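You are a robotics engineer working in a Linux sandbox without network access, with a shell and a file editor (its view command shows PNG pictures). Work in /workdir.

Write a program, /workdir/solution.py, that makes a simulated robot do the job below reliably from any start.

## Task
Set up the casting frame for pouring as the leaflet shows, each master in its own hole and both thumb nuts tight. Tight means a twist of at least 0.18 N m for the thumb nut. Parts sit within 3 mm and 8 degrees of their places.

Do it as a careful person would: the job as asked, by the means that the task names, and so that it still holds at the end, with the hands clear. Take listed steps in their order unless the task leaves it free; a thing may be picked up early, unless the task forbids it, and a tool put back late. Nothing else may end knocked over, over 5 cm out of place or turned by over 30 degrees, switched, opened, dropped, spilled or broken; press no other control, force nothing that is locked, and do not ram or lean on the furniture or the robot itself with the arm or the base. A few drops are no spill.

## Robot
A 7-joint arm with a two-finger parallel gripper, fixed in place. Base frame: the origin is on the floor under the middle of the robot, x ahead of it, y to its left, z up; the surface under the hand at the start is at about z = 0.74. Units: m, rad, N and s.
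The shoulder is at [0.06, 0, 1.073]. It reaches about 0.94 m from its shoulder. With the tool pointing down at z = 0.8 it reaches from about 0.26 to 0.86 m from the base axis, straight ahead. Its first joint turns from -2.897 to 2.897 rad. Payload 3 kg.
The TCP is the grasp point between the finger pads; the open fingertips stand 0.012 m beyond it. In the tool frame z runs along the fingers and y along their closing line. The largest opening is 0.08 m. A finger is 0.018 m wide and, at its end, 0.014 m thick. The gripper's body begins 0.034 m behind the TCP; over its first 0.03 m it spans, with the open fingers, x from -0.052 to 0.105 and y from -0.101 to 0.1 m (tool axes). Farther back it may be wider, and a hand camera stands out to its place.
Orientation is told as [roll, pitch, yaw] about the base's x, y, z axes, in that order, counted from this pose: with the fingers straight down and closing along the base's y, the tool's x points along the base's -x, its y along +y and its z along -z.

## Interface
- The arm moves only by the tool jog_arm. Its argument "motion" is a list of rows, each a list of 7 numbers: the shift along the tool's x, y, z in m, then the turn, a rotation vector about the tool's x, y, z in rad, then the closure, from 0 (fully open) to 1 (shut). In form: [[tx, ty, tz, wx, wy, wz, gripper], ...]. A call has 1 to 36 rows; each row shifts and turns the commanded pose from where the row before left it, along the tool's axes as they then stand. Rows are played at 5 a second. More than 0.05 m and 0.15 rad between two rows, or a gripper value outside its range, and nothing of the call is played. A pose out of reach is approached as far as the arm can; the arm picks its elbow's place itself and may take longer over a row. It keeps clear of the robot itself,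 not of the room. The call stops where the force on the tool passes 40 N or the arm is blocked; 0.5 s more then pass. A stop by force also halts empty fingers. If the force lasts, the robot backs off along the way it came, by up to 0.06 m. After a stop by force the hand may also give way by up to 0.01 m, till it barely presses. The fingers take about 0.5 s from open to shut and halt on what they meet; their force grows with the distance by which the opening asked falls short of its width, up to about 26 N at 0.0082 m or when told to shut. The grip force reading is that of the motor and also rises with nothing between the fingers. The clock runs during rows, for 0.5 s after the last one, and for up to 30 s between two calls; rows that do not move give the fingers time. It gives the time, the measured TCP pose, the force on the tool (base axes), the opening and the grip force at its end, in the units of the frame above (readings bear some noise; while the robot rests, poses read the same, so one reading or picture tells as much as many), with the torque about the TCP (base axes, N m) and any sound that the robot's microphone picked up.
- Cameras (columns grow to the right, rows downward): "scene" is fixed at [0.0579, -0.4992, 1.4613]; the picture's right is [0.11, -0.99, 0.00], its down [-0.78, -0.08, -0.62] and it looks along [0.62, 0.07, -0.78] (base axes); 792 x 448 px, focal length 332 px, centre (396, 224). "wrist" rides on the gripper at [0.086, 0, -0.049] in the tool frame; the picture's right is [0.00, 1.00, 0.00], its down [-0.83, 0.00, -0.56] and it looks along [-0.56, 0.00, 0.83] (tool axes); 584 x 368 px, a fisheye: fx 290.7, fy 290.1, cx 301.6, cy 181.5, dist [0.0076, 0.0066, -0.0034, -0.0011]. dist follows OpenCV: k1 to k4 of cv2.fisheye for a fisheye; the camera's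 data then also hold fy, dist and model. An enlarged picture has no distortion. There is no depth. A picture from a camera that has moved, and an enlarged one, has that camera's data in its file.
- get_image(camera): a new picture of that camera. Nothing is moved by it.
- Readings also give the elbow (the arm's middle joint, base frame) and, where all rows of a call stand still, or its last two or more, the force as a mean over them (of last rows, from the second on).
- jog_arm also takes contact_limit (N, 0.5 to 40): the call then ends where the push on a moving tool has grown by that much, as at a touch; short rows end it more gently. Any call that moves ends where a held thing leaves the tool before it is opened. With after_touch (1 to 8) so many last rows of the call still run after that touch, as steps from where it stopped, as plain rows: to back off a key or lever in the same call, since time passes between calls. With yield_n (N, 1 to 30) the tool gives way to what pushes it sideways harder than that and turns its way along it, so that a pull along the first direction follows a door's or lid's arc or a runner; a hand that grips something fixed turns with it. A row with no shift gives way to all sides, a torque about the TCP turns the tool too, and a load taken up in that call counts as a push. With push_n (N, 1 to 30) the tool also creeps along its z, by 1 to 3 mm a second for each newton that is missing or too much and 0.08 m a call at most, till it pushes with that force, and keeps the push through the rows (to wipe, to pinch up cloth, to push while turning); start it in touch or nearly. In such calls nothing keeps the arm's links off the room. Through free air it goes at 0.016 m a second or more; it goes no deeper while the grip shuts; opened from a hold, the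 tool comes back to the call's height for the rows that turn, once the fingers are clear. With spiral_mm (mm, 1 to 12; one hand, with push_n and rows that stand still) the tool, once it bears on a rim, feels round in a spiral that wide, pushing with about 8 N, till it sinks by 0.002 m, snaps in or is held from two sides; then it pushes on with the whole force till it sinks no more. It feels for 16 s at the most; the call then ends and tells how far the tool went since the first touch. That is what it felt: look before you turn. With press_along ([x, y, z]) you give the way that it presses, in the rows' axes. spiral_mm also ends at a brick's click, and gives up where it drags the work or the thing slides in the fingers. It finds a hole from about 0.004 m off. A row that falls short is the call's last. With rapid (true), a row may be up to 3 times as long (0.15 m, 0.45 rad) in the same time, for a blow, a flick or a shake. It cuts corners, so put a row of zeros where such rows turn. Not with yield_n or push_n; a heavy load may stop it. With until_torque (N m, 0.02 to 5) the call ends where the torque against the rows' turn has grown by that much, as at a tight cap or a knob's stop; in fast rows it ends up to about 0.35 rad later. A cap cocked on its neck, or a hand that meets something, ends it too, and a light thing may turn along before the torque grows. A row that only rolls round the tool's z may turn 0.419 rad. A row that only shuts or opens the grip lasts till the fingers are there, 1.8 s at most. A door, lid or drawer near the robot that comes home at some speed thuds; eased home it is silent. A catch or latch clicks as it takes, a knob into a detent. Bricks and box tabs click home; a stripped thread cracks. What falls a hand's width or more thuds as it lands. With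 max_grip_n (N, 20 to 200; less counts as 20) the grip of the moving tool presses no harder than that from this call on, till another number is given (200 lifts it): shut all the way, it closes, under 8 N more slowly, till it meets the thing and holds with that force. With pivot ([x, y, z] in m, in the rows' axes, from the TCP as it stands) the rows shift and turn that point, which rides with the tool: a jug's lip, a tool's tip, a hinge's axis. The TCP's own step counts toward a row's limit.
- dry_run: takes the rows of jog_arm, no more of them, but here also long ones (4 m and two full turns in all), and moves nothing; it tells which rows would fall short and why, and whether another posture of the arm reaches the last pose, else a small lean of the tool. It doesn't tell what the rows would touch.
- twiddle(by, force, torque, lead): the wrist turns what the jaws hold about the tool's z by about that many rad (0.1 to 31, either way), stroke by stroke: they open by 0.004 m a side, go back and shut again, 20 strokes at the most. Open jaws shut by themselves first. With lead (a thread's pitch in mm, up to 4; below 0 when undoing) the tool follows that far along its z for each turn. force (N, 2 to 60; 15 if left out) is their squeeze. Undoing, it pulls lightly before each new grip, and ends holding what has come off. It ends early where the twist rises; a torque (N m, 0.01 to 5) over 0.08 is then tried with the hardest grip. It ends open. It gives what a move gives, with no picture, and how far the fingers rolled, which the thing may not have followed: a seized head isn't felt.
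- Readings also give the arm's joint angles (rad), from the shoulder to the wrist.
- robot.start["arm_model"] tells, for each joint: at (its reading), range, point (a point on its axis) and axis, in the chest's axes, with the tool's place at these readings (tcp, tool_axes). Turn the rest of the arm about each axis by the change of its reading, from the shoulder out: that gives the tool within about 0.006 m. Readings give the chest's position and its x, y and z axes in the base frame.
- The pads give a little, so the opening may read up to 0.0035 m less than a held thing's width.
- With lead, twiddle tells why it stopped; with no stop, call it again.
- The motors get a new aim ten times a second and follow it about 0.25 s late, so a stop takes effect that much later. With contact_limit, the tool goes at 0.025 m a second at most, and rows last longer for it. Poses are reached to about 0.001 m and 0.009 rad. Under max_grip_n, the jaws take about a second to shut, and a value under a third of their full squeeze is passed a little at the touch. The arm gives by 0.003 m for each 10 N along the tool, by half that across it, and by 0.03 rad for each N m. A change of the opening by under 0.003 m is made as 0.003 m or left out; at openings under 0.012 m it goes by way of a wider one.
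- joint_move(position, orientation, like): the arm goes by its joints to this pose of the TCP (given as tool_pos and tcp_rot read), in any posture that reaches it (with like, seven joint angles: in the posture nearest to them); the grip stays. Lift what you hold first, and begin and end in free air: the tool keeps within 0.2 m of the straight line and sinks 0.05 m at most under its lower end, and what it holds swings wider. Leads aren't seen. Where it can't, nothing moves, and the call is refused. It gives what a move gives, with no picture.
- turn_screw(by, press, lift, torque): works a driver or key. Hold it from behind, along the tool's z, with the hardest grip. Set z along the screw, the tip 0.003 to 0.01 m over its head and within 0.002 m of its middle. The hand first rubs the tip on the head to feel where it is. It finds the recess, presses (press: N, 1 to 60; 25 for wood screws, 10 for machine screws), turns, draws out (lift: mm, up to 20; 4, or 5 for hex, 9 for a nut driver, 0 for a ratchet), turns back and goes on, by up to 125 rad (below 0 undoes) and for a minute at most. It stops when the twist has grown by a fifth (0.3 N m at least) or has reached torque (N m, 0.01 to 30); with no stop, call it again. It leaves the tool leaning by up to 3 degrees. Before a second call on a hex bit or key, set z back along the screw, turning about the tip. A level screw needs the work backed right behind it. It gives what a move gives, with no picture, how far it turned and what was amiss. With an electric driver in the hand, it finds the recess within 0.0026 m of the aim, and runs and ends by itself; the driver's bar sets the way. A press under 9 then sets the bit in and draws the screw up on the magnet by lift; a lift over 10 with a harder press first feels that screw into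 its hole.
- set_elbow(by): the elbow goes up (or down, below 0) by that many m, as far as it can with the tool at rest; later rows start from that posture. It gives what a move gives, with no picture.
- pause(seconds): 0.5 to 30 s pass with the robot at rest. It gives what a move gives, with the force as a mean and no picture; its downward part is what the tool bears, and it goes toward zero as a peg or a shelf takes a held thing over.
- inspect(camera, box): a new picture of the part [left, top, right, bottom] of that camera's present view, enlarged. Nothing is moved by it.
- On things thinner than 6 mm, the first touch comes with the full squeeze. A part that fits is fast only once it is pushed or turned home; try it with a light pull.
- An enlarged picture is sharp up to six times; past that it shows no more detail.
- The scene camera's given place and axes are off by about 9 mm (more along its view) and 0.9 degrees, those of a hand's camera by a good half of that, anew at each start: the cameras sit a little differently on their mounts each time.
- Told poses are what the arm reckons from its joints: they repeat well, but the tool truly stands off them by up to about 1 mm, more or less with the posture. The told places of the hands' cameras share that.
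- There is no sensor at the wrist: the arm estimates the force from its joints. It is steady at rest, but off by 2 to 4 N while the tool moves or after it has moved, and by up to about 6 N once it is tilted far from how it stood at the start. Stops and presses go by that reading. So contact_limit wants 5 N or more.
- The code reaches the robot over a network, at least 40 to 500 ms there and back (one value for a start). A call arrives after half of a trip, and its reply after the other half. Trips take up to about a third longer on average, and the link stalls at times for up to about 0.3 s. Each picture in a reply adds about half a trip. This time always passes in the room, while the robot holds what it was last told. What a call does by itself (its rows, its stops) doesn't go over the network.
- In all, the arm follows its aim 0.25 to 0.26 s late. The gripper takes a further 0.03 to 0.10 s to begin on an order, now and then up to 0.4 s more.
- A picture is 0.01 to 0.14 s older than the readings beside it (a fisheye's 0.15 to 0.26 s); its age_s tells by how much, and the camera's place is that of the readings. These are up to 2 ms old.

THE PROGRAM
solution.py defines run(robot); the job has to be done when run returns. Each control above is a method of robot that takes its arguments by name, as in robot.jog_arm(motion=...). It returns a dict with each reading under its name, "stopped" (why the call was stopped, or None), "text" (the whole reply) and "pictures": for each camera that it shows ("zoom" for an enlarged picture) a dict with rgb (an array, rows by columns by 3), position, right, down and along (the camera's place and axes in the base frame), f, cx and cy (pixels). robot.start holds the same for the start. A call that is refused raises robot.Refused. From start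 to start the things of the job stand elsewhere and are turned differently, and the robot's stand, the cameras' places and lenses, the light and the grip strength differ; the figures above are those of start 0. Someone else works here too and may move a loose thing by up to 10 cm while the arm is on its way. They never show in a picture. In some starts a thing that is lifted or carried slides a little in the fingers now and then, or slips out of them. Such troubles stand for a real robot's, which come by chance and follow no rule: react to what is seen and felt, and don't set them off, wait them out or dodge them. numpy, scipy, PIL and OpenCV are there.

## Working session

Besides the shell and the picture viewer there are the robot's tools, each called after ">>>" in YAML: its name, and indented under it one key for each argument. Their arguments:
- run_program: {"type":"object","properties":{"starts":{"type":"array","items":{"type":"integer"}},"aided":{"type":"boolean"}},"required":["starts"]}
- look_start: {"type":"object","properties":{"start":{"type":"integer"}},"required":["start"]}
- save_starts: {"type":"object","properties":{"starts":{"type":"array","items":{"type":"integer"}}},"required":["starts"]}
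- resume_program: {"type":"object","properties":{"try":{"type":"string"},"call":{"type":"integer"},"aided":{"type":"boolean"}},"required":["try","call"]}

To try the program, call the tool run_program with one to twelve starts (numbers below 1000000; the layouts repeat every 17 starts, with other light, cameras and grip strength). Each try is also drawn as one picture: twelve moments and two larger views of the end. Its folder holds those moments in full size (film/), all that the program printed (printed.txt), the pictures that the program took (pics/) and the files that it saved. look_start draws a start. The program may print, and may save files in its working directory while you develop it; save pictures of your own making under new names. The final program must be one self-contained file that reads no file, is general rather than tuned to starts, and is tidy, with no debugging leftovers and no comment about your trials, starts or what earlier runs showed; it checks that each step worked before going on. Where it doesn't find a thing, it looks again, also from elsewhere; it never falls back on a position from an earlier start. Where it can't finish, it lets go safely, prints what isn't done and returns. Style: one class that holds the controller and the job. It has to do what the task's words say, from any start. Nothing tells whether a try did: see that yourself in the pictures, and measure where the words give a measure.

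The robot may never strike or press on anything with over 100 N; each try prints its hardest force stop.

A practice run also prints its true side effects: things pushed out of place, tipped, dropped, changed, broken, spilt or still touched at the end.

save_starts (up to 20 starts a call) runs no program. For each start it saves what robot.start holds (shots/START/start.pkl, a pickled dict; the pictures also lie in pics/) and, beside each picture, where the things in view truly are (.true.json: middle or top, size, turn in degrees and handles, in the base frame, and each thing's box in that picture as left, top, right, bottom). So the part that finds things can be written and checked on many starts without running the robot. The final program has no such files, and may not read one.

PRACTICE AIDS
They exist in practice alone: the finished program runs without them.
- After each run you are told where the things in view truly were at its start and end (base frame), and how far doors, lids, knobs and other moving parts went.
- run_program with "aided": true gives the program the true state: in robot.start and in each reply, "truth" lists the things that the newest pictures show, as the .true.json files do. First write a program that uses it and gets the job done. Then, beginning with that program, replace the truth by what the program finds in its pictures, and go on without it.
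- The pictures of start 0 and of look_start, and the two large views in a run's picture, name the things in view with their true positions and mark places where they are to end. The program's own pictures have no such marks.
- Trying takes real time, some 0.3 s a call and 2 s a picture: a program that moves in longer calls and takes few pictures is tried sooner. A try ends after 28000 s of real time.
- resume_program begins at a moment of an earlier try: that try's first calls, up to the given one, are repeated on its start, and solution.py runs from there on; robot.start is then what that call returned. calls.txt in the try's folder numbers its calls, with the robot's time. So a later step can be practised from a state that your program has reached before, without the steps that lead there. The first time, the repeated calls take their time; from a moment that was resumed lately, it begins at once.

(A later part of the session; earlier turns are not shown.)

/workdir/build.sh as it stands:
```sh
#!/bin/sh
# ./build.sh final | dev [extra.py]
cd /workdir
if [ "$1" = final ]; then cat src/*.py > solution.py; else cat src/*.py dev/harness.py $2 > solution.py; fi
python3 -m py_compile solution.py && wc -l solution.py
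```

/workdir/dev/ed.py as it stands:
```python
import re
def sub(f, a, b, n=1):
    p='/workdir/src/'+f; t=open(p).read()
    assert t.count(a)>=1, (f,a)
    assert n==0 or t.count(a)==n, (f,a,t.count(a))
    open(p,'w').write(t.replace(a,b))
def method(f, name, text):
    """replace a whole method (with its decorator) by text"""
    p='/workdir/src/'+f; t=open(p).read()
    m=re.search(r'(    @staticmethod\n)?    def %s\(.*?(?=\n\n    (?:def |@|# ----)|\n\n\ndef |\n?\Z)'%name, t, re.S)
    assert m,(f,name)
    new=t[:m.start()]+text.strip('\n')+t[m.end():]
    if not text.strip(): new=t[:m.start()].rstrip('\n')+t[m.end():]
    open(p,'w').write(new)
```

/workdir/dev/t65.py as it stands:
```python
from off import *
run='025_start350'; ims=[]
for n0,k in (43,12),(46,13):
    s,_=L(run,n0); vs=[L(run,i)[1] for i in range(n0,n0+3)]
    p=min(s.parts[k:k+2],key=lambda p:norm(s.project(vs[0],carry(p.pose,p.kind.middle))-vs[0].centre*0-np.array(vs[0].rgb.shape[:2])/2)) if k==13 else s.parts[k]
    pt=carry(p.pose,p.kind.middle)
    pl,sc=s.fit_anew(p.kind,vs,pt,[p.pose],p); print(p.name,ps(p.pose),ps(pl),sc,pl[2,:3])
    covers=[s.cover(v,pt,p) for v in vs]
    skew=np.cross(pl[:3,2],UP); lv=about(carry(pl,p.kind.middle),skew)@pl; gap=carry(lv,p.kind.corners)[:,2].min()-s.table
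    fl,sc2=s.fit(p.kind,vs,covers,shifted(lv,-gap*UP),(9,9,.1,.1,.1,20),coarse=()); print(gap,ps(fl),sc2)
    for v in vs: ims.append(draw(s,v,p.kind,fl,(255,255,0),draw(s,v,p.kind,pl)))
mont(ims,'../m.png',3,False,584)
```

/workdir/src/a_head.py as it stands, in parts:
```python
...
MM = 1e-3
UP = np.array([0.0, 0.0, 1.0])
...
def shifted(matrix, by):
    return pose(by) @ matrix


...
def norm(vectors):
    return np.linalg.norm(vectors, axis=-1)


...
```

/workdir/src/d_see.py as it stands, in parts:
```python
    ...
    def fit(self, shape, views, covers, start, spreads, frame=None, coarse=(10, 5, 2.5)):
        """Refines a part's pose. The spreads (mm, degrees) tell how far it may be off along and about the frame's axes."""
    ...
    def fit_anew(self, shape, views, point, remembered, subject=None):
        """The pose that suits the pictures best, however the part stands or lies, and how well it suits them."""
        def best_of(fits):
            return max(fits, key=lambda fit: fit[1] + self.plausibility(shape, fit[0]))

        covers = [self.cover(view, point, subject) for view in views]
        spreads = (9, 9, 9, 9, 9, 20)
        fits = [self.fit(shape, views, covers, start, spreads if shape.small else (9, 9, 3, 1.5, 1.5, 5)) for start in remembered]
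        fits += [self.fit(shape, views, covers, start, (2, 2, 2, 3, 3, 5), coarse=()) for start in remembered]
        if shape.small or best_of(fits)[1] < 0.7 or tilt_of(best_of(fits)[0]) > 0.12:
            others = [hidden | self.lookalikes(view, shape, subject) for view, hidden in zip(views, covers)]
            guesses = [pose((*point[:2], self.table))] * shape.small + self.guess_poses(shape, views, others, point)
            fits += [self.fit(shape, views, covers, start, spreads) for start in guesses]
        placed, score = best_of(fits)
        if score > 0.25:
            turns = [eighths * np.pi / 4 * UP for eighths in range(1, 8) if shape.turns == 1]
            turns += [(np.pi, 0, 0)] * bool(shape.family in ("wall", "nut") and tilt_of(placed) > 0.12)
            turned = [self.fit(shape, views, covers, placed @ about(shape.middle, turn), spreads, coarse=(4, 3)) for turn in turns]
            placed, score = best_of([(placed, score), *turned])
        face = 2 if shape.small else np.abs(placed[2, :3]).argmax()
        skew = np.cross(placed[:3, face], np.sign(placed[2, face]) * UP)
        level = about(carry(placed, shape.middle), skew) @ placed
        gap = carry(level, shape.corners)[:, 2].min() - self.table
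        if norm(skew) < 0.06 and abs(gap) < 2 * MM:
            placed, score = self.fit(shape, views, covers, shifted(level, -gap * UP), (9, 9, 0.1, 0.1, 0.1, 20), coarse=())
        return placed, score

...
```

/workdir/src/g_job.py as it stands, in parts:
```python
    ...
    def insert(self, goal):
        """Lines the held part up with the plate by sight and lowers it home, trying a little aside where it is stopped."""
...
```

View /workdir/m.png

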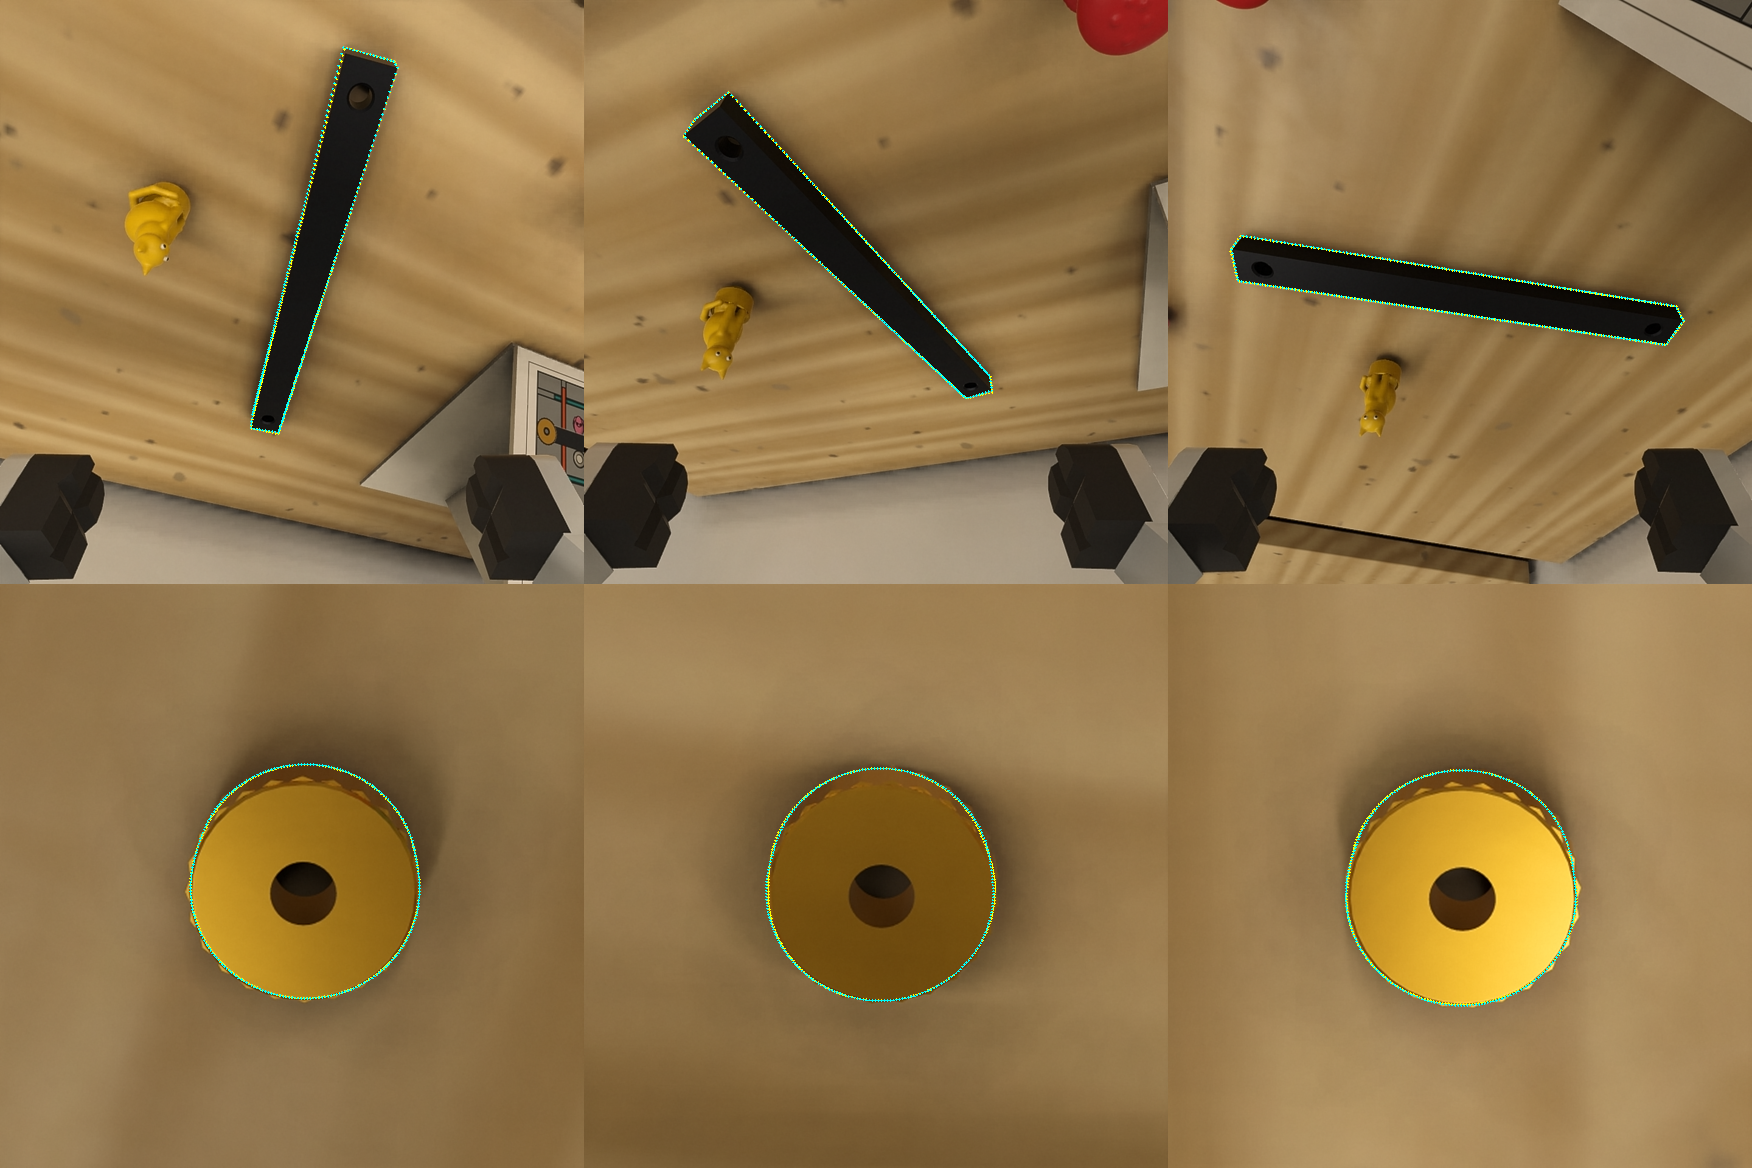

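```bash
cd /workdir && cat > /tmp/e1.py <<'E'
import sys; sys.path.insert(0,'/workdir/dev')
from ed import *
sub('d_see.py','''        if norm(skew) < 0.06 and abs(gap) < 2 * MM:
            placed, score = self.fit(shape, views, covers, shifted(level, -gap * UP), (9, 9, 0.1, 0.1, 0.1, 20), coarse=())
''','''        if norm(skew) < 0.17 and abs(gap) < 2.5 * MM:
            resting = self.fit(shape, views, covers, shifted(level, -gap * UP), (9, 9, 0.1, 0.1, 0.1, 20), coarse=())
            if norm(skew) < 0.06 or resting[1] > score - 0.08:
                return resting
''')
E
python3 /tmp/e1.py; cd dev; python3 t65.py; cd ..; ./build.sh dev dev/x_see.py
```

```text
clamp bar [824.5 -295.8 740.0 y11.9 t0.0] [824.6 -295.0 740.2 y12.0 t0.0] 0.8451246922705269 [-0. -0.  1.]
0.00016672988977228798 [824.7 -295.0 740.2 y12.0 t0.0] 0.8457604584871298
thumb nut [404.1 46.0 740.0 y-25.1 t0.0] [404.5 46.6 739.9 y-0.8 t0.0] 0.7820449774969409 [ 0. -0.  1.]
-7.846468748706759e-05 [404.5 46.6 739.9 y-4.1 t0.0] 0.7876978719980887
1983 solution.py
```

>>> run_program:
  starts: [352,353,354,355,356,358,359,364,365,370,371,373]
  aided: true

```text
start 352: the program ran to its end; ended at 182 s after 78 calls; force stops 0; side effects: none; picture: runs/026_start352/film.png
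truly, at the start (base frame, m): casting plate middle [0.646, -0.008, 0.794], turned -82.0 degrees; locating cone middle [0.531, -0.169, 0.754], turned 23.0 degrees; owl master middle [0.443, -0.327, 0.77], turned 7.0 degrees; cat master middle [0.822, -0.238, 0.768], turned -14.0 degrees; rabbit master middle [0.752, -0.292, 0.767], turned -142.0 degrees; penguin master middle [0.499, -0.079, 0.767], turned 81.0 degrees; mushroom master middle [0.468, -0.25, 0.765], turned -37.0 degrees; pawn master middle [0.451, -0.377, 0.769], turned 140.0 degrees; locating cone middle [0.826, -0.073, 0.754], turned -94.0 degrees; long wall middle [0.623, 0.287, 0.782], turned -58.0 degrees; short wall middle [0.542, 0.236, 0.782], turned -58.0 degrees; long wall middle [0.663, 0.313, 0.782], turned -58.0 degrees; short wall middle [0.582, 0.261, 0.782], turned -58.0 degrees; clamp bar middle [0.847, -0.33, 0.746], turned -6.0 degrees; thumb nut middle [0.817, 0.06, 0.747], turned 153.0 degrees; thumb nut middle [0.711, -0.207, 0.747], turned 69.0 degrees
truly, at the end (base frame, m): casting plate middle [0.646, -0.008, 0.794], turned -82.0 degrees; locating cone middle [0.531, -0.169, 0.754], turned 23.0 degrees; owl master middle [0.443, -0.327, 0.77], turned 7.0 degrees; cat master middle [0.822, -0.238, 0.768], turned -14.0 degrees; rabbit master middle [0.752, -0.292, 0.767], turned -142.0 degrees; penguin master middle [0.499, -0.079, 0.767], turned 81.0 degrees; mushroom master middle [0.468, -0.25, 0.765], turned -37.0 degrees; pawn master middle [0.451, -0.377, 0.769], turned 140.0 degrees; locating cone middle [0.826, -0.073, 0.754], turned -94.0 degrees; long wall middle [0.623, 0.287, 0.782], turned -58.0 degrees; short wall middle [0.542, 0.236, 0.782], turned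 -58.0 degrees; long wall middle [0.663, 0.313, 0.782], turned -58.0 degrees; short wall middle [0.582, 0.261, 0.782], turned -58.0 degrees; clamp bar middle [0.847, -0.33, 0.746], turned -6.0 degrees; thumb nut middle [0.817, 0.06, 0.747], turned 153.0 degrees; thumb nut middle [0.711, -0.207, 0.747], turned 69.0 degrees
mount [-2.5  1.4 -2.1] [ 1.4 13.8 -1. ] table 739.8 gains [102.6 100.   97.1] leaflet True
survey cone:1 mush:2 peng:0 pawn:1 cone:0 rabb:2 owl:1 cat:3 long:0 long:1 shor:1 shor:1 clam:0 thum:1 thum:1
locate cone:0.5/0.86/t0 owl:1.6/0.94/t0 mush:1.1/0.84/t0 long:0.7/0.86/t0 clam:0.7/0.97/t0 thum:0.6/0.89/t0

start 353: the program ran to its end; ended at 160 s after 78 calls; force stops 0; side effects: none; picture: runs/026_start353/film.png
truly, at the start (base frame, m): casting plate middle [0.676, -0.02, 0.794], turned 1.0 degrees; locating cone middle [0.417, -0.141, 0.754], turned -150.0 degrees; owl master middle [0.476, -0.336, 0.77], turned -102.0 degrees; cat master middle [0.606, -0.159, 0.768], turned 109.0 degrees; rabbit master middle [0.691, -0.141, 0.767], turned -4.0 degrees; penguin master middle [0.5, -0.225, 0.767], turned -172.0 degrees; mushroom master middle [0.775, -0.15, 0.765], turned -152.0 degrees; pawn master middle [0.509, -0.007, 0.769], turned 36.0 degrees; locating cone middle [0.694, -0.184, 0.754], turned 125.0 degrees; long wall middle [0.712, 0.268, 0.782], turned -94.0 degrees; short wall middle [0.616, 0.274, 0.782], turned -94.0 degrees; long wall middle [0.76, 0.265, 0.782], turned -94.0 degrees; short wall middle [0.664, 0.271, 0.782], turned -94.0 degrees; clamp bar middle [0.805, -0.389, 0.746], turned 49.0 degrees; thumb nut middle [0.525, -0.149, 0.747], turned 13.0 degrees; thumb nut middle [0.777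, -0.218, 0.747], turned -70.0 degrees
truly, at the end (base frame, m): casting plate middle [0.676, -0.02, 0.794], turned 1.0 degrees; locating cone middle [0.417, -0.141, 0.754], turned -150.0 degrees; owl master middle [0.476, -0.336, 0.77], turned -102.0 degrees; cat master middle [0.606, -0.159, 0.768], turned 109.0 degrees; rabbit master middle [0.691, -0.141, 0.767], turned -4.0 degrees; penguin master middle [0.5, -0.225, 0.767], turned -172.0 degrees; mushroom master middle [0.775, -0.15, 0.765], turned -152.0 degrees; pawn master middle [0.509, -0.007, 0.769], turned 36.0 degrees; locating cone middle [0.694, -0.184, 0.754], turned 125.0 degrees; long wall middle [0.712, 0.268, 0.782], turned -94.0 degrees; long wall middle [0.76, 0.265, 0.782], turned -94.0 degrees; clamp bar middle [0.805, -0.389, 0.746], turned 49.0 degrees; thumb nut middle [0.525, -0.149, 0.747], turned 13.0 degrees; thumb nut middle [0.777, -0.218, 0.747], turned -70.0 degrees; master holder middle [0.605, -0.305, 0.748], turned -90.0 degrees; wall holder middle [0.688, 0.27, 0.75], turned -94.0 degrees
mount [2.7 1.1 4.4] [1.3 0.9 0.1] table 737.5 gains [ 98.4 100.   99.2] leaflet True
survey cone:3 mush:4 peng:3 pawn:3 cone:3 rabb:5 owl:3 cat:5 long:2 long:2 shor:3 shor:3 clam:4 thum:3 thum:3
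locate cone:2.8/0.78/t0 mushroom:LOST([np.float64(0.4990945306533877)]) rabb:4.2/0.66/t0 long:2.1/0.82/t2 clam:3.5/0.78/t0 thum:2.5/0.82/t0

start 354: the program ran to its end; ended at 164 s after 78 calls; force stops 0; side effects: none; picture: runs/026_start354/film.png
truly, at the start (base frame, m): casting plate middle [0.67, -0.035, 0.794], turned -89.0 degrees; locating cone middle [0.776, -0.112, 0.754], turned 45.0 degrees; owl master middle [0.797, -0.187, 0.77], turned -37.0 degrees; cat master middle [0.469, -0.145, 0.768], turned 74.0 degrees; rabbit master middle [0.54, -0.467, 0.767], turned -61.0 degrees; penguin master middle [0.737, -0.223, 0.767], turned 44.0 degrees; mushroom master middle [0.766, -0.281, 0.765], turned -170.0 degrees; pawn master middle [0.679, -0.456, 0.769], turned -173.0 degrees; locating cone middle [0.538, -0.147, 0.754], turned -59.0 degrees; long wall middle [0.678, 0.269, 0.782], turned -119.0 degrees; short wall middle [0.594, 0.316, 0.782], turned -119.0 degrees; long wall middle [0.719, 0.245, 0.782], turned -119.0 degrees; short wall middle [0.636, 0.292, 0.782], turned -119.0 degrees; clamp bar middle [0.766, -0.432, 0.746], turned -102.0 degrees; thumb nut middle [0.45, -0.004, 0.747], turned -59.0 degrees; thumb nut middle [0.449, -0.075, 0.747], turned -58.0 degrees
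truly, at the end (base frame, m): casting plate middle [0.67, -0.035, 0.794], turned -89.0 degrees; locating cone middle [0.776, -0.112, 0.754], turned 45.0 degrees; owl master middle [0.797, -0.187, 0.77], turned -37.0 degrees; cat master middle [0.469, -0.145, 0.768], turned 74.0 degrees; rabbit master middle [0.54, -0.467, 0.767], turned -61.0 degrees; penguin master middle [0.737, -0.223, 0.767], turned 44.0 degrees; mushroom master middle [0.766, -0.281, 0.765], turned -170.0 degrees; pawn master middle [0.679, -0.456, 0.769], turned -173.0 degrees; locating cone middle [0.538, -0.147, 0.754], turned -59.0 degrees; long wall middle [0.678, 0.269, 0.782], turned -119.0 degrees; short wall middle [0.594, 0.316, 0.782], turned -119.0 degrees; long wall middle [0.719, 0.245, 0.782], turned -119.0 degrees; short wall middle [0.636, 0.292, 0.782], turned -119.0 degrees; clamp bar middle [0.766, -0.432, 0.746], turned -102.0 degrees; thumb nut middle [0.45, -0.004, 0.747], turned -59.0 degrees; thumb nut middle [0.449, -0.075, 0.747], turned -58.0 degrees
mount [-5.   0.6 11. ] [ 7.6 -9.5 -2.1] table 739.7 gains [102.8 100.  105.9] leaflet True
survey cone:1 mush:2 peng:2 pawn:2 cone:2 rabb:4 owl:1 cat:3 long:1 long:3 shor:2 shor:1 clam:2 thum:3 thum:3
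locate cone:0.9/0.81/t0 cat:2.7/0.85/t0 peng:1.0/0.88/t0 shor:1.1/0.93/t0 clam:0.9/0.94/t0 thum:1.0/0.85/t0

start 355: the program ran to its end; ended at 168 s after 78 calls; force stops 0; side effects: none; picture: runs/026_start355/film.png
truly, at the start (base frame, m): casting plate middle [0.625, -0.065, 0.794], turned -9.0 degrees; locating cone middle [0.408, -0.277, 0.754], turned 35.0 degrees; owl master middle [0.547, -0.483, 0.77], turned 131.0 degrees; cat master middle [0.603, -0.474, 0.768], turned -30.0 degrees; rabbit master middle [0.44, -0.18, 0.767], turned 66.0 degrees; penguin master middle [0.781, -0.238, 0.767], turned 106.0 degrees; mushroom master middle [0.794, -0.368, 0.765], turned -153.0 degrees; pawn master middle [0.509, -0.19, 0.769], turned 72.0 degrees; locating cone middle [0.435, -0.068, 0.754], turned 130.0 degrees; long wall middle [0.678, 0.195, 0.782], turned -74.0 degrees; short wall middle [0.586, 0.168, 0.782], turned -74.0 degrees; long wall middle [0.725, 0.208, 0.782], turned -74.0 degrees; short wall middle [0.632, 0.182, 0.782], turned -74.0 degrees; clamp bar middle [0.715, -0.325, 0.746], turned -90.0 degrees; thumb nut middle [0.462, 0.075, 0.747], turned -101.0 degrees; thumb nut middle [0.793, -0.005, 0.747], turned -31.0 degrees
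truly, at the end (base frame, m): casting plate middle [0.625, -0.065, 0.794], turned -9.0 degrees; locating cone middle [0.408, -0.277, 0.754], turned 35.0 degrees; owl master middle [0.547, -0.483, 0.77], turned 131.0 degrees; cat master middle [0.603, -0.474, 0.768], turned -30.0 degrees; penguin master middle [0.781, -0.238, 0.767], turned 106.0 degrees; mushroom master middle [0.794, -0.368, 0.765], turned -153.0 degrees; pawn master middle [0.509, -0.19, 0.769], turned 72.0 degrees; locating cone middle [0.435, -0.068, 0.754], turned 130.0 degrees; long wall middle [0.678, 0.195, 0.782], turned -74.0 degrees; short wall middle [0.586, 0.168, 0.782], turned -74.0 degrees; long wall middle [0.725, 0.208, 0.782], turned -74.0 degrees; short wall middle [0.632, 0.182, 0.782], turned -74.0 degrees; clamp bar middle [0.715, -0.325, 0.746], turned -90.0 degrees; thumb nut middle [0.462, 0.075, 0.747], turned -101.0 degrees; thumb nut middle [0.793, -0.005, 0.747], turned -31.0 degrees; wall holder middle [0.655, 0.188, 0.75], turned -74.0 degrees
mount [-0.8  2.1  9.9] [-1.2 -5.  -4.3] table 739.5 gains [ 97.8 100.   99.4] leaflet True
survey cone:1 mush:3 peng:2 pawn:2 cone:1 rabb:3 owl:1 cat:2 long:1 long:1 shor:1 shor:1 clam:1 thum:2 thum:1
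locate cone:1.7/0.90/t0 cat:2.0/0.87/t0 rabb:3.3/0.93/t0 shor:1.8/0.95/t1 clam:1.7/0.85/t0 thum:1.6/0.89/t0

start 356: the program ran to its end; ended at 193 s after 82 calls; force stops 0; side effects: none; picture: runs/026_start356/film.png
truly, at the start (base frame, m): casting plate middle [0.464, 0.54, 0.794], turned -38.0 degrees; locating cone middle [0.493, 0.298, 0.754], turned -111.0 degrees; owl master middle [0.546, 0.14, 0.77], turned -53.0 degrees; cat master middle [0.762, 0.389, 0.768], turned 173.0 degrees; rabbit master middle [0.605, 0.406, 0.767], turned -172.0 degrees; penguin master middle [0.767, 0.502, 0.767], turned 142.0 degrees; mushroom master middle [0.702, 0.129, 0.765], turned 176.0 degrees; pawn master middle [0.54, 0.622, 0.769], turned -134.0 degrees; locating cone middle [0.387, 0.333, 0.754], turned -28.0 degrees; long wall middle [0.242, 0.717, 0.782], turned -39.0 degrees; short wall middle [0.181, 0.643, 0.782], turned -39.0 degrees; long wall middle [0.273, 0.755, 0.782], turned -39.0 degrees; short wall middle [0.212, 0.68, 0.782], turned -39.0 degrees; clamp bar middle [0.735, 0.347, 0.746], turned -45.0 degrees; thumb nut middle [0.304, 0.42, 0.747], turned 161.0 degrees; thumb nut middle [0.408, 0.226, 0.747], turned 17.0 degrees
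truly, at the end (base frame, m): casting plate middle [0.464, 0.54, 0.794], turned -38.0 degrees; locating cone middle [0.493, 0.298, 0.754], turned -111.0 degrees; cat master middle [0.762, 0.389, 0.768], turned 173.0 degrees; rabbit master middle [0.605, 0.406, 0.767], turned -172.0 degrees; penguin master middle [0.767, 0.502, 0.767], turned 142.0 degrees; pawn master middle [0.54, 0.622, 0.769], turned -134.0 degrees; locating cone middle [0.387, 0.333, 0.754], turned -28.0 degrees; long wall middle [0.242, 0.717, 0.782], turned -39.0 degrees; short wall middle [0.181, 0.643, 0.782], turned -39.0 degrees; long wall middle [0.273, 0.755, 0.782], turned -39.0 degrees; short wall middle [0.212, 0.68, 0.782], turned -39.0 degrees; clamp bar middle [0.735, 0.347, 0.746], turned -45.0 degrees; thumb nut middle [0.304, 0.42, 0.747], turned 161.0 degrees; thumb nut middle [0.408, 0.226, 0.747], turned 17.0 degrees; wall holder middle [0.227, 0.699, 0.75], turned -39.0 degrees; master holder middle [0.643, 0.283, 0.748], turned -45.0 degrees
mount [ 1.8 -1.5 -3.1] [ 6.  -6.4 -4.5] table 739.9 gains [ 95.8 100.  103.6] leaflet True
survey cone:2 mush:2 peng:1 pawn:2 cone:1 rabb:1 owl:1 cat:2 long:2 long:1 shor:1 shor:1 clam:2 thum:1 thum:2
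locate cone:0.9/0.88/t0 mush:1.0/0.79/t0 cat:1.7/0.85/t0 long:1.4/0.89/t0 clam:0.4/0.86/t0 thum:0.4/0.87/t0

start 358: the program ran to its end; ended at 174 s after 78 calls; force stops 0; side effects: none; picture: runs/026_start358/film.png
truly, at the start (base frame, m): casting plate middle [0.633, -0.095, 0.794], turned -99.0 degrees; locating cone middle [0.805, -0.371, 0.754], turned 82.0 degrees; owl master middle [0.424, -0.35, 0.77], turned -140.0 degrees; cat master middle [0.779, -0.215, 0.768], turned -67.0 degrees; rabbit master middle [0.502, -0.34, 0.767], turned 150.0 degrees; penguin master middle [0.806, -0.48, 0.767], turned -4.0 degrees; mushroom master middle [0.672, -0.432, 0.759], turned 54.0 degrees; pawn master middle [0.759, -0.052, 0.769], turned 38.0 degrees; locating cone middle [0.517, -0.26, 0.754], turned 29.0 degrees; long wall middle [0.678, 0.182, 0.782], turned -84.0 degrees; short wall middle [0.583, 0.172, 0.782], turned -84.0 degrees; long wall middle [0.726, 0.187, 0.782], turned -84.0 degrees; short wall middle [0.631, 0.177, 0.782], turned -84.0 degrees; clamp bar middle [0.717, -0.371, 0.746], turned -94.0 degrees; thumb nut middle [0.477, -0.083, 0.747], turned 176.0 degrees; thumb nut middle [0.454, 0.017, 0.747], turned -88.0 degrees
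truly, at the end (base frame, m): casting plate middle [0.633, -0.095, 0.794], turned -99.0 degrees; locating cone middle [0.805, -0.371, 0.754], turned 82.0 degrees; owl master middle [0.424, -0.35, 0.77], turned -140.0 degrees; cat master middle [0.779, -0.215, 0.768], turned -67.0 degrees; rabbit master middle [0.502, -0.34, 0.767], turned 150.0 degrees; penguin master middle [0.806, -0.48, 0.767], turned -4.0 degrees; pawn master middle [0.759, -0.052, 0.769], turned 38.0 degrees; locating cone middle [0.517, -0.26, 0.754], turned 29.0 degrees; long wall middle [0.678, 0.182, 0.782], turned -84.0 degrees; short wall middle [0.583, 0.172, 0.782], turned -84.0 degrees; long wall middle [0.726, 0.187, 0.782], turned -84.0 degrees; short wall middle [0.631, 0.177, 0.782], turned -84.0 degrees; clamp bar middle [0.717, -0.371, 0.746], turned -94.0 degrees; thumb nut middle [0.477, -0.083, 0.747], turned 176.0 degrees; thumb nut middle [0.454, 0.017, 0.747], turned -88.0 degrees; wall holder middle [0.655, 0.18, 0.75], turned -84.0 degrees
mount [-1.8  6.2 -0.5] [  1.1   5.6 -15.1] table 739.8 gains [ 96.3 100.  103.1] leaflet True
survey cone:2 mush:2 peng:3 pawn:1 cone:2 rabb:2 owl:2 cat:4 long:1 long:2 shor:1 shor:1 clam:2 thum:4 thum:1
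locate cone:0.8/0.86/t0 pawn:0.3/0.89/t0 mush:1.5/0.88/t57 long:0.7/0.87/t1 clam:1.1/0.84/t0 thum:0.7/0.87/t0

start 359: the program ran to its end; ended at 172 s after 76 calls; force stops 0; side effects: none; picture: runs/026_start359/film.png
truly, at the start (base frame, m): casting plate middle [0.754, -0.118, 0.794], turned 0.0 degrees; locating cone middle [0.464, -0.407, 0.754], turned -129.0 degrees; owl master middle [0.513, -0.228, 0.77], turned 154.0 degrees; cat master middle [0.583, -0.457, 0.768], turned -13.0 degrees; rabbit master middle [0.764, -0.38, 0.767], turned 102.0 degrees; penguin master middle [0.49, -0.044, 0.767], turned -159.0 degrees; mushroom master middle [0.677, -0.465, 0.765], turned -29.0 degrees; pawn master middle [0.557, -0.1, 0.769], turned 117.0 degrees; locating cone middle [0.868, -0.228, 0.754], turned -2.0 degrees; long wall middle [0.691, 0.286, 0.782], turned -85.0 degrees; short wall middle [0.595, 0.278, 0.782], turned -85.0 degrees; long wall middle [0.739, 0.289, 0.782], turned -85.0 degrees; short wall middle [0.643, 0.282, 0.782], turned -85.0 degrees; clamp bar middle [0.802, -0.42, 0.746], turned -98.0 degrees; thumb nut middle [0.767, -0.003, 0.747], turned -49.0 degrees; thumb nut middle [0.574, 0.028, 0.747], turned -119.0 degrees
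truly, at the end (base frame, m): casting plate middle [0.754, -0.118, 0.794], turned 0.0 degrees; locating cone middle [0.464, -0.407, 0.754], turned -129.0 degrees; owl master middle [0.513, -0.228, 0.77], turned 154.0 degrees; cat master middle [0.583, -0.457, 0.768], turned -13.0 degrees; rabbit master middle [0.764, -0.38, 0.767], turned 102.0 degrees; penguin master middle [0.49, -0.044, 0.767], turned -159.0 degrees; mushroom master middle [0.677, -0.465, 0.765], turned -29.0 degrees; pawn master middle [0.557, -0.1, 0.769], turned 117.0 degrees; locating cone middle [0.868, -0.228, 0.754], turned -2.0 degrees; long wall middle [0.691, 0.286, 0.782], turned -85.0 degrees; short wall middle [0.595, 0.278, 0.782], turned -85.0 degrees; long wall middle [0.739, 0.289, 0.782], turned -85.0 degrees; short wall middle [0.643, 0.282, 0.782], turned -85.0 degrees; clamp bar middle [0.802, -0.42, 0.746], turned -98.0 degrees; thumb nut middle [0.767, -0.003, 0.747], turned -49.0 degrees; thumb nut middle [0.574, 0.028, 0.747], turned -119.0 degrees
mount [ -3.   -3.3 -14.9] [-9.8  1.  -1.5] table 739.8 gains [103.2 100.   97.8] leaflet True
survey cone:1 mush:1 peng:0 pawn:0 cone:1 rabb:3 owl:1 cat:3 long:1 long:1 shor:1 shor:1 clam:1 thum:1 thum:0
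locate cone:1.7/0.90/t0 cat:1.7/0.73/t0 rabb:3.3/0.90/t0 shor:1.0/0.87/t0 clam:2.0/0.95/t0 thum:2.1/0.90/t0

start 364: the program ran to its end; ended at 170 s after 78 calls; force stops 0; side effects: none; picture: runs/026_start364/film.png
truly, at the start (base frame, m): casting plate middle [0.656, -0.209, 0.794], turned -94.0 degrees; locating cone middle [0.449, -0.32, 0.754], turned 143.0 degrees; owl master middle [0.437, -0.472, 0.77], turned -94.0 degrees; cat master middle [0.468, -0.194, 0.768], turned -139.0 degrees; rabbit master middle [0.808, -0.281, 0.767], turned -177.0 degrees; penguin master middle [0.721, -0.371, 0.767], turned -4.0 degrees; mushroom master middle [0.668, -0.6, 0.752], turned -73.0 degrees; pawn master middle [0.799, -0.13, 0.769], turned -44.0 degrees; locating cone middle [0.805, -0.383, 0.754], turned 156.0 degrees; long wall middle [0.689, 0.101, 0.782], turned -125.0 degrees; short wall middle [0.61, 0.157, 0.782], turned -125.0 degrees; long wall middle [0.728, 0.073, 0.782], turned -125.0 degrees; short wall middle [0.649, 0.129, 0.782], turned -125.0 degrees; clamp bar middle [0.734, -0.531, 0.746], turned -105.0 degrees; thumb nut middle [0.803, -0.214, 0.747], turned 35.0 degrees; thumb nut middle [0.532, -0.242, 0.747], turned -161.0 degrees
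truly, at the end (base frame, m): casting plate middle [0.656, -0.209, 0.794], turned -94.0 degrees; locating cone middle [0.449, -0.32, 0.754], turned 143.0 degrees; owl master middle [0.437, -0.472, 0.77], turned -94.0 degrees; cat master middle [0.468, -0.194, 0.768], turned -139.0 degrees; rabbit master middle [0.808, -0.281, 0.767], turned -177.0 degrees; penguin master middle [0.721, -0.371, 0.767], turned -4.0 degrees; mushroom master middle [0.668, -0.6, 0.752], turned -73.0 degrees; pawn master middle [0.799, -0.13, 0.769], turned -44.0 degrees; locating cone middle [0.805, -0.383, 0.754], turned 156.0 degrees; long wall middle [0.689, 0.101, 0.782], turned -125.0 degrees; short wall middle [0.61, 0.157, 0.782], turned -125.0 degrees; long wall middle [0.728, 0.073, 0.782], turned -125.0 degrees; clamp bar middle [0.734, -0.531, 0.746], turned -105.0 degrees; thumb nut middle [0.803, -0.214, 0.747], turned 35.0 degrees; thumb nut middle [0.532, -0.242, 0.747], turned -161.0 degrees; master holder middle [0.605, -0.455, 0.748], turned -90.0 degrees
mount [-0.1 -3.5  1.2] [3.8 1.7 4.7] table 739.7 gains [101.9 100.   93.5] leaflet True
survey cone:0 mush:4 peng:0 pawn:0 cone:2 rabb:5 owl:1 cat:4 long:0 long:1 shor:1 shor:1 clam:1 thum:1 thum:0
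locate cone:1.1/0.78/t0 cat:3.6/0.86/t0 peng:1.0/0.90/t0 shor:0.8/0.95/t0 clam:0.7/0.95/t0 thum:1.0/0.68/t0

start 365: the program ran to its end; ended at 181 s after 80 calls; force stops 0; side effects: none; picture: runs/026_start365/film.png
truly, at the start (base frame, m): casting plate middle [0.532, 0.5, 0.794], turned -42.0 degrees; locating cone middle [0.73, 0.479, 0.754], turned 5.0 degrees; owl master middle [0.913, 0.214, 0.77], turned -169.0 degrees; cat master middle [0.483, 0.373, 0.768], turned 2.0 degrees; rabbit master middle [0.598, 0.212, 0.749], turned -4.0 degrees; penguin master middle [0.443, 0.214, 0.767], turned 160.0 degrees; mushroom master middle [0.508, 0.123, 0.765], turned -82.0 degrees; pawn master middle [0.439, 0.328, 0.769], turned 47.0 degrees; locating cone middle [0.615, 0.065, 0.754], turned 122.0 degrees; long wall middle [0.283, 0.628, 0.782], turned -77.0 degrees; short wall middle [0.19, 0.606, 0.782], turned -77.0 degrees; long wall middle [0.33, 0.639, 0.782], turned -77.0 degrees; short wall middle [0.236, 0.617, 0.782], turned -77.0 degrees; clamp bar middle [0.761, 0.357, 0.746], turned -56.0 degrees; thumb nut middle [0.665, 0.555, 0.747], turned -135.0 degrees; thumb nut middle [0.338, 0.422, 0.747], turned 28.0 degrees
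truly, at the end (base frame, m): casting plate middle [0.532, 0.5, 0.794], turned -42.0 degrees; locating cone middle [0.73, 0.479, 0.754], turned 5.0 degrees; owl master middle [0.913, 0.214, 0.77], turned -169.0 degrees; cat master middle [0.483, 0.373, 0.768], turned 2.0 degrees; penguin master middle [0.443, 0.214, 0.767], turned 160.0 degrees; mushroom master middle [0.508, 0.123, 0.765], turned -82.0 degrees; pawn master middle [0.439, 0.328, 0.769], turned 47.0 degrees; long wall middle [0.283, 0.628, 0.782], turned -77.0 degrees; short wall middle [0.19, 0.606, 0.782], turned -77.0 degrees; long wall middle [0.33, 0.639, 0.782], turned -77.0 degrees; short wall middle [0.236, 0.617, 0.782], turned -77.0 degrees; clamp bar middle [0.761, 0.357, 0.746], turned -56.0 degrees; thumb nut middle [0.665, 0.555, 0.747], turned -135.0 degrees; thumb nut middle [0.338, 0.422, 0.747], turned 28.0 degrees; wall holder middle [0.26, 0.623, 0.75], turned -77.0 degrees; master holder middle [0.678, 0.28, 0.748], turned -45.0 degrees
mount [-0.4 -3.4  6.8] [13.8  3.3  1.1] table 740.6 gains [ 96.9 100.   97.8] leaflet True
survey cone:0 mush:1 peng:1 pawn:1 cone:1 rabb:3 owl:1 cat:2 long:1 long:2 shor:1 shor:1 clam:1 thum:1 thum:1
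locate cone:1.6/0.87/t0 owl:0.9/0.89/t0 rabb:2.8/0.94/t99 long:1.8/0.91/t0 clam:1.6/0.93/t0 thum:1.4/0.93/t0

start 370: the program ran to its end; ended at 159 s after 78 calls; force stops 0; side effects: none; picture: runs/026_start370/film.png
truly, at the start (base frame, m): casting plate middle [0.676, -0.02, 0.794], turned 1.0 degrees; locating cone middle [0.417, -0.141, 0.754], turned -150.0 degrees; owl master middle [0.476, -0.336, 0.77], turned -102.0 degrees; cat master middle [0.606, -0.159, 0.768], turned 109.0 degrees; rabbit master middle [0.691, -0.141, 0.767], turned -4.0 degrees; penguin master middle [0.5, -0.225, 0.767], turned -172.0 degrees; mushroom master middle [0.775, -0.15, 0.765], turned -152.0 degrees; pawn master middle [0.509, -0.007, 0.769], turned 36.0 degrees; locating cone middle [0.694, -0.184, 0.754], turned 125.0 degrees; long wall middle [0.712, 0.268, 0.782], turned -94.0 degrees; short wall middle [0.616, 0.274, 0.782], turned -94.0 degrees; long wall middle [0.76, 0.265, 0.782], turned -94.0 degrees; short wall middle [0.664, 0.271, 0.782], turned -94.0 degrees; clamp bar middle [0.805, -0.389, 0.746], turned 49.0 degrees; thumb nut middle [0.525, -0.149, 0.747], turned 13.0 degrees; thumb nut middle [0.777, -0.218, 0.747], turned -70.0 degrees
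truly, at the end (base frame, m): casting plate middle [0.676, -0.02, 0.794], turned 1.0 degrees; locating cone middle [0.417, -0.141, 0.754], turned -150.0 degrees; owl master middle [0.476, -0.336, 0.77], turned -102.0 degrees; cat master middle [0.606, -0.159, 0.768], turned 109.0 degrees; rabbit master middle [0.691, -0.141, 0.767], turned -4.0 degrees; penguin master middle [0.5, -0.225, 0.767], turned -172.0 degrees; mushroom master middle [0.775, -0.15, 0.765], turned -152.0 degrees; pawn master middle [0.509, -0.007, 0.769], turned 36.0 degrees; locating cone middle [0.694, -0.184, 0.754], turned 125.0 degrees; long wall middle [0.712, 0.268, 0.782], turned -94.0 degrees; short wall middle [0.616, 0.274, 0.782], turned -94.0 degrees; long wall middle [0.76, 0.265, 0.782], turned -94.0 degrees; short wall middle [0.664, 0.271, 0.782], turned -94.0 degrees; clamp bar middle [0.805, -0.389, 0.746], turned 49.0 degrees; thumb nut middle [0.525, -0.149, 0.747], turned 13.0 degrees; thumb nut middle [0.777, -0.218, 0.747], turned -70.0 degrees
mount [-0.8  3.2  0.7] [-3.  -4.1  3.2] table 739.3 gains [ 97.7 100.   99.8] leaflet True
survey cone:1 mush:2 peng:1 pawn:1 cone:1 rabb:3 owl:1 cat:3 long:1 long:1 shor:2 shor:2 clam:2 thum:1 thum:1
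locate cone:0.5/0.86/t0 peng:0.5/0.83/t0 owl:1.5/0.89/t0 long:0.3/0.87/t0 clam:0.9/0.95/t0 thum:0.6/0.83/t0

start 371: the program ran to its end; ended at 191 s after 78 calls; force stops 0; side effects: none; picture: runs/026_start371/film.png
truly, at the start (base frame, m): casting plate middle [0.67, -0.035, 0.794], turned -89.0 degrees; locating cone middle [0.776, -0.112, 0.754], turned 45.0 degrees; owl master middle [0.797, -0.187, 0.77], turned -37.0 degrees; cat master middle [0.469, -0.145, 0.768], turned 74.0 degrees; rabbit master middle [0.54, -0.467, 0.767], turned -61.0 degrees; penguin master middle [0.737, -0.223, 0.767], turned 44.0 degrees; mushroom master middle [0.766, -0.281, 0.765], turned -170.0 degrees; pawn master middle [0.679, -0.456, 0.769], turned -173.0 degrees; locating cone middle [0.538, -0.147, 0.754], turned -59.0 degrees; long wall middle [0.677, 0.269, 0.782], turned -119.0 degrees; short wall middle [0.594, 0.316, 0.782], turned -119.0 degrees; long wall middle [0.719, 0.245, 0.782], turned -119.0 degrees; short wall middle [0.636, 0.292, 0.782], turned -119.0 degrees; clamp bar middle [0.766, -0.432, 0.746], turned -102.0 degrees; thumb nut middle [0.45, -0.003, 0.747], turned -59.0 degrees; thumb nut middle [0.449, -0.075, 0.747], turned -58.0 degrees
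truly, at the end (base frame, m): casting plate middle [0.67, -0.035, 0.794], turned -89.0 degrees; locating cone middle [0.776, -0.112, 0.754], turned 45.0 degrees; owl master middle [0.797, -0.187, 0.77], turned -37.0 degrees; cat master middle [0.469, -0.145, 0.768], turned 74.0 degrees; rabbit master middle [0.54, -0.467, 0.767], turned -61.0 degrees; penguin master middle [0.737, -0.223, 0.767], turned 44.0 degrees; mushroom master middle [0.766, -0.281, 0.765], turned -170.0 degrees; pawn master middle [0.679, -0.456, 0.769], turned -173.0 degrees; locating cone middle [0.538, -0.147, 0.754], turned -59.0 degrees; long wall middle [0.677, 0.269, 0.782], turned -119.0 degrees; short wall middle [0.594, 0.316, 0.782], turned -119.0 degrees; long wall middle [0.719, 0.245, 0.782], turned -119.0 degrees; short wall middle [0.636, 0.292, 0.782], turned -119.0 degrees; clamp bar middle [0.766, -0.432, 0.746], turned -102.0 degrees; thumb nut middle [0.45, -0.003, 0.747], turned -59.0 degrees; thumb nut middle [0.449, -0.075, 0.747], turned -58.0 degrees
mount [ 3.8 -3.2 -2.6] [-5.9 -4.6 -5. ] table 739.6 gains [106.7 100.   98.6] leaflet True
survey cone:2 mush:2 peng:2 pawn:1 cone:1 rabb:4 owl:1 cat:3 long:1 long:2 shor:2 shor:1 clam:1 thum:4 thum:3
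locate cone:0.8/0.92/t0 pawn:1.2/0.94/t0 peng:1.4/0.94/t0 long:1.3/0.91/t0 clam:0.9/0.96/t0 thum:1.4/0.90/t0

start 373: the program ran to its end; ended at 207 s after 82 calls; force stops 0; side effects: none; picture: runs/026_start373/film.png
truly, at the start (base frame, m): casting plate middle [0.464, 0.54, 0.794], turned -38.0 degrees; locating cone middle [0.493, 0.298, 0.754], turned -111.0 degrees; owl master middle [0.546, 0.14, 0.77], turned -53.0 degrees; cat master middle [0.762, 0.389, 0.768], turned 173.0 degrees; rabbit master middle [0.605, 0.406, 0.767], turned -172.0 degrees; penguin master middle [0.767, 0.502, 0.767], turned 142.0 degrees; mushroom master middle [0.702, 0.129, 0.765], turned 176.0 degrees; pawn master middle [0.54, 0.622, 0.769], turned -134.0 degrees; locating cone middle [0.387, 0.333, 0.754], turned -28.0 degrees; long wall middle [0.242, 0.717, 0.782], turned -39.0 degrees; short wall middle [0.181, 0.643, 0.782], turned -39.0 degrees; long wall middle [0.273, 0.755, 0.782], turned -39.0 degrees; short wall middle [0.212, 0.68, 0.782], turned -39.0 degrees; clamp bar middle [0.735, 0.347, 0.746], turned -45.0 degrees; thumb nut middle [0.304, 0.42, 0.747], turned 161.0 degrees; thumb nut middle [0.408, 0.226, 0.747], turned 17.0 degrees
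truly, at the end (base frame, m): casting plate middle [0.464, 0.54, 0.794], turned -38.0 degrees; locating cone middle [0.493, 0.298, 0.754], turned -111.0 degrees; owl master middle [0.546, 0.14, 0.77], turned -53.0 degrees; cat master middle [0.762, 0.389, 0.768], turned 173.0 degrees; rabbit master middle [0.605, 0.406, 0.767], turned -172.0 degrees; penguin master middle [0.767, 0.502, 0.767], turned 142.0 degrees; mushroom master middle [0.702, 0.129, 0.765], turned 176.0 degrees; pawn master middle [0.54, 0.622, 0.769], turned -134.0 degrees; locating cone middle [0.387, 0.333, 0.754], turned -28.0 degrees; long wall middle [0.242, 0.717, 0.782], turned -39.0 degrees; short wall middle [0.181, 0.643, 0.782], turned -39.0 degrees; long wall middle [0.273, 0.755, 0.782], turned -39.0 degrees; short wall middle [0.212, 0.68, 0.782], turned -39.0 degrees; clamp bar middle [0.735, 0.347, 0.746], turned -45.0 degrees; thumb nut middle [0.304, 0.42, 0.747], turned 161.0 degrees; thumb nut middle [0.408, 0.226, 0.747], turned 17.0 degrees
mount [ 2.5 -1.8  2. ] [-0.5 -4.3  6.3] table 740.3 gains [ 97.4 100.  103.7] leaflet True
survey cone:1 mush:2 peng:1 pawn:1 cone:1 rabb:2 owl:2 cat:3 long:1 long:2 shor:2 shor:2 clam:2 thum:1 thum:2
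locate cone:0.7/0.90/t0 owl:2.2/0.87/t0 peng:2.2/0.79/t0 shor:1.3/0.95/t0 clam:1.2/0.84/t0 thum:1.5/0.79/t0
```

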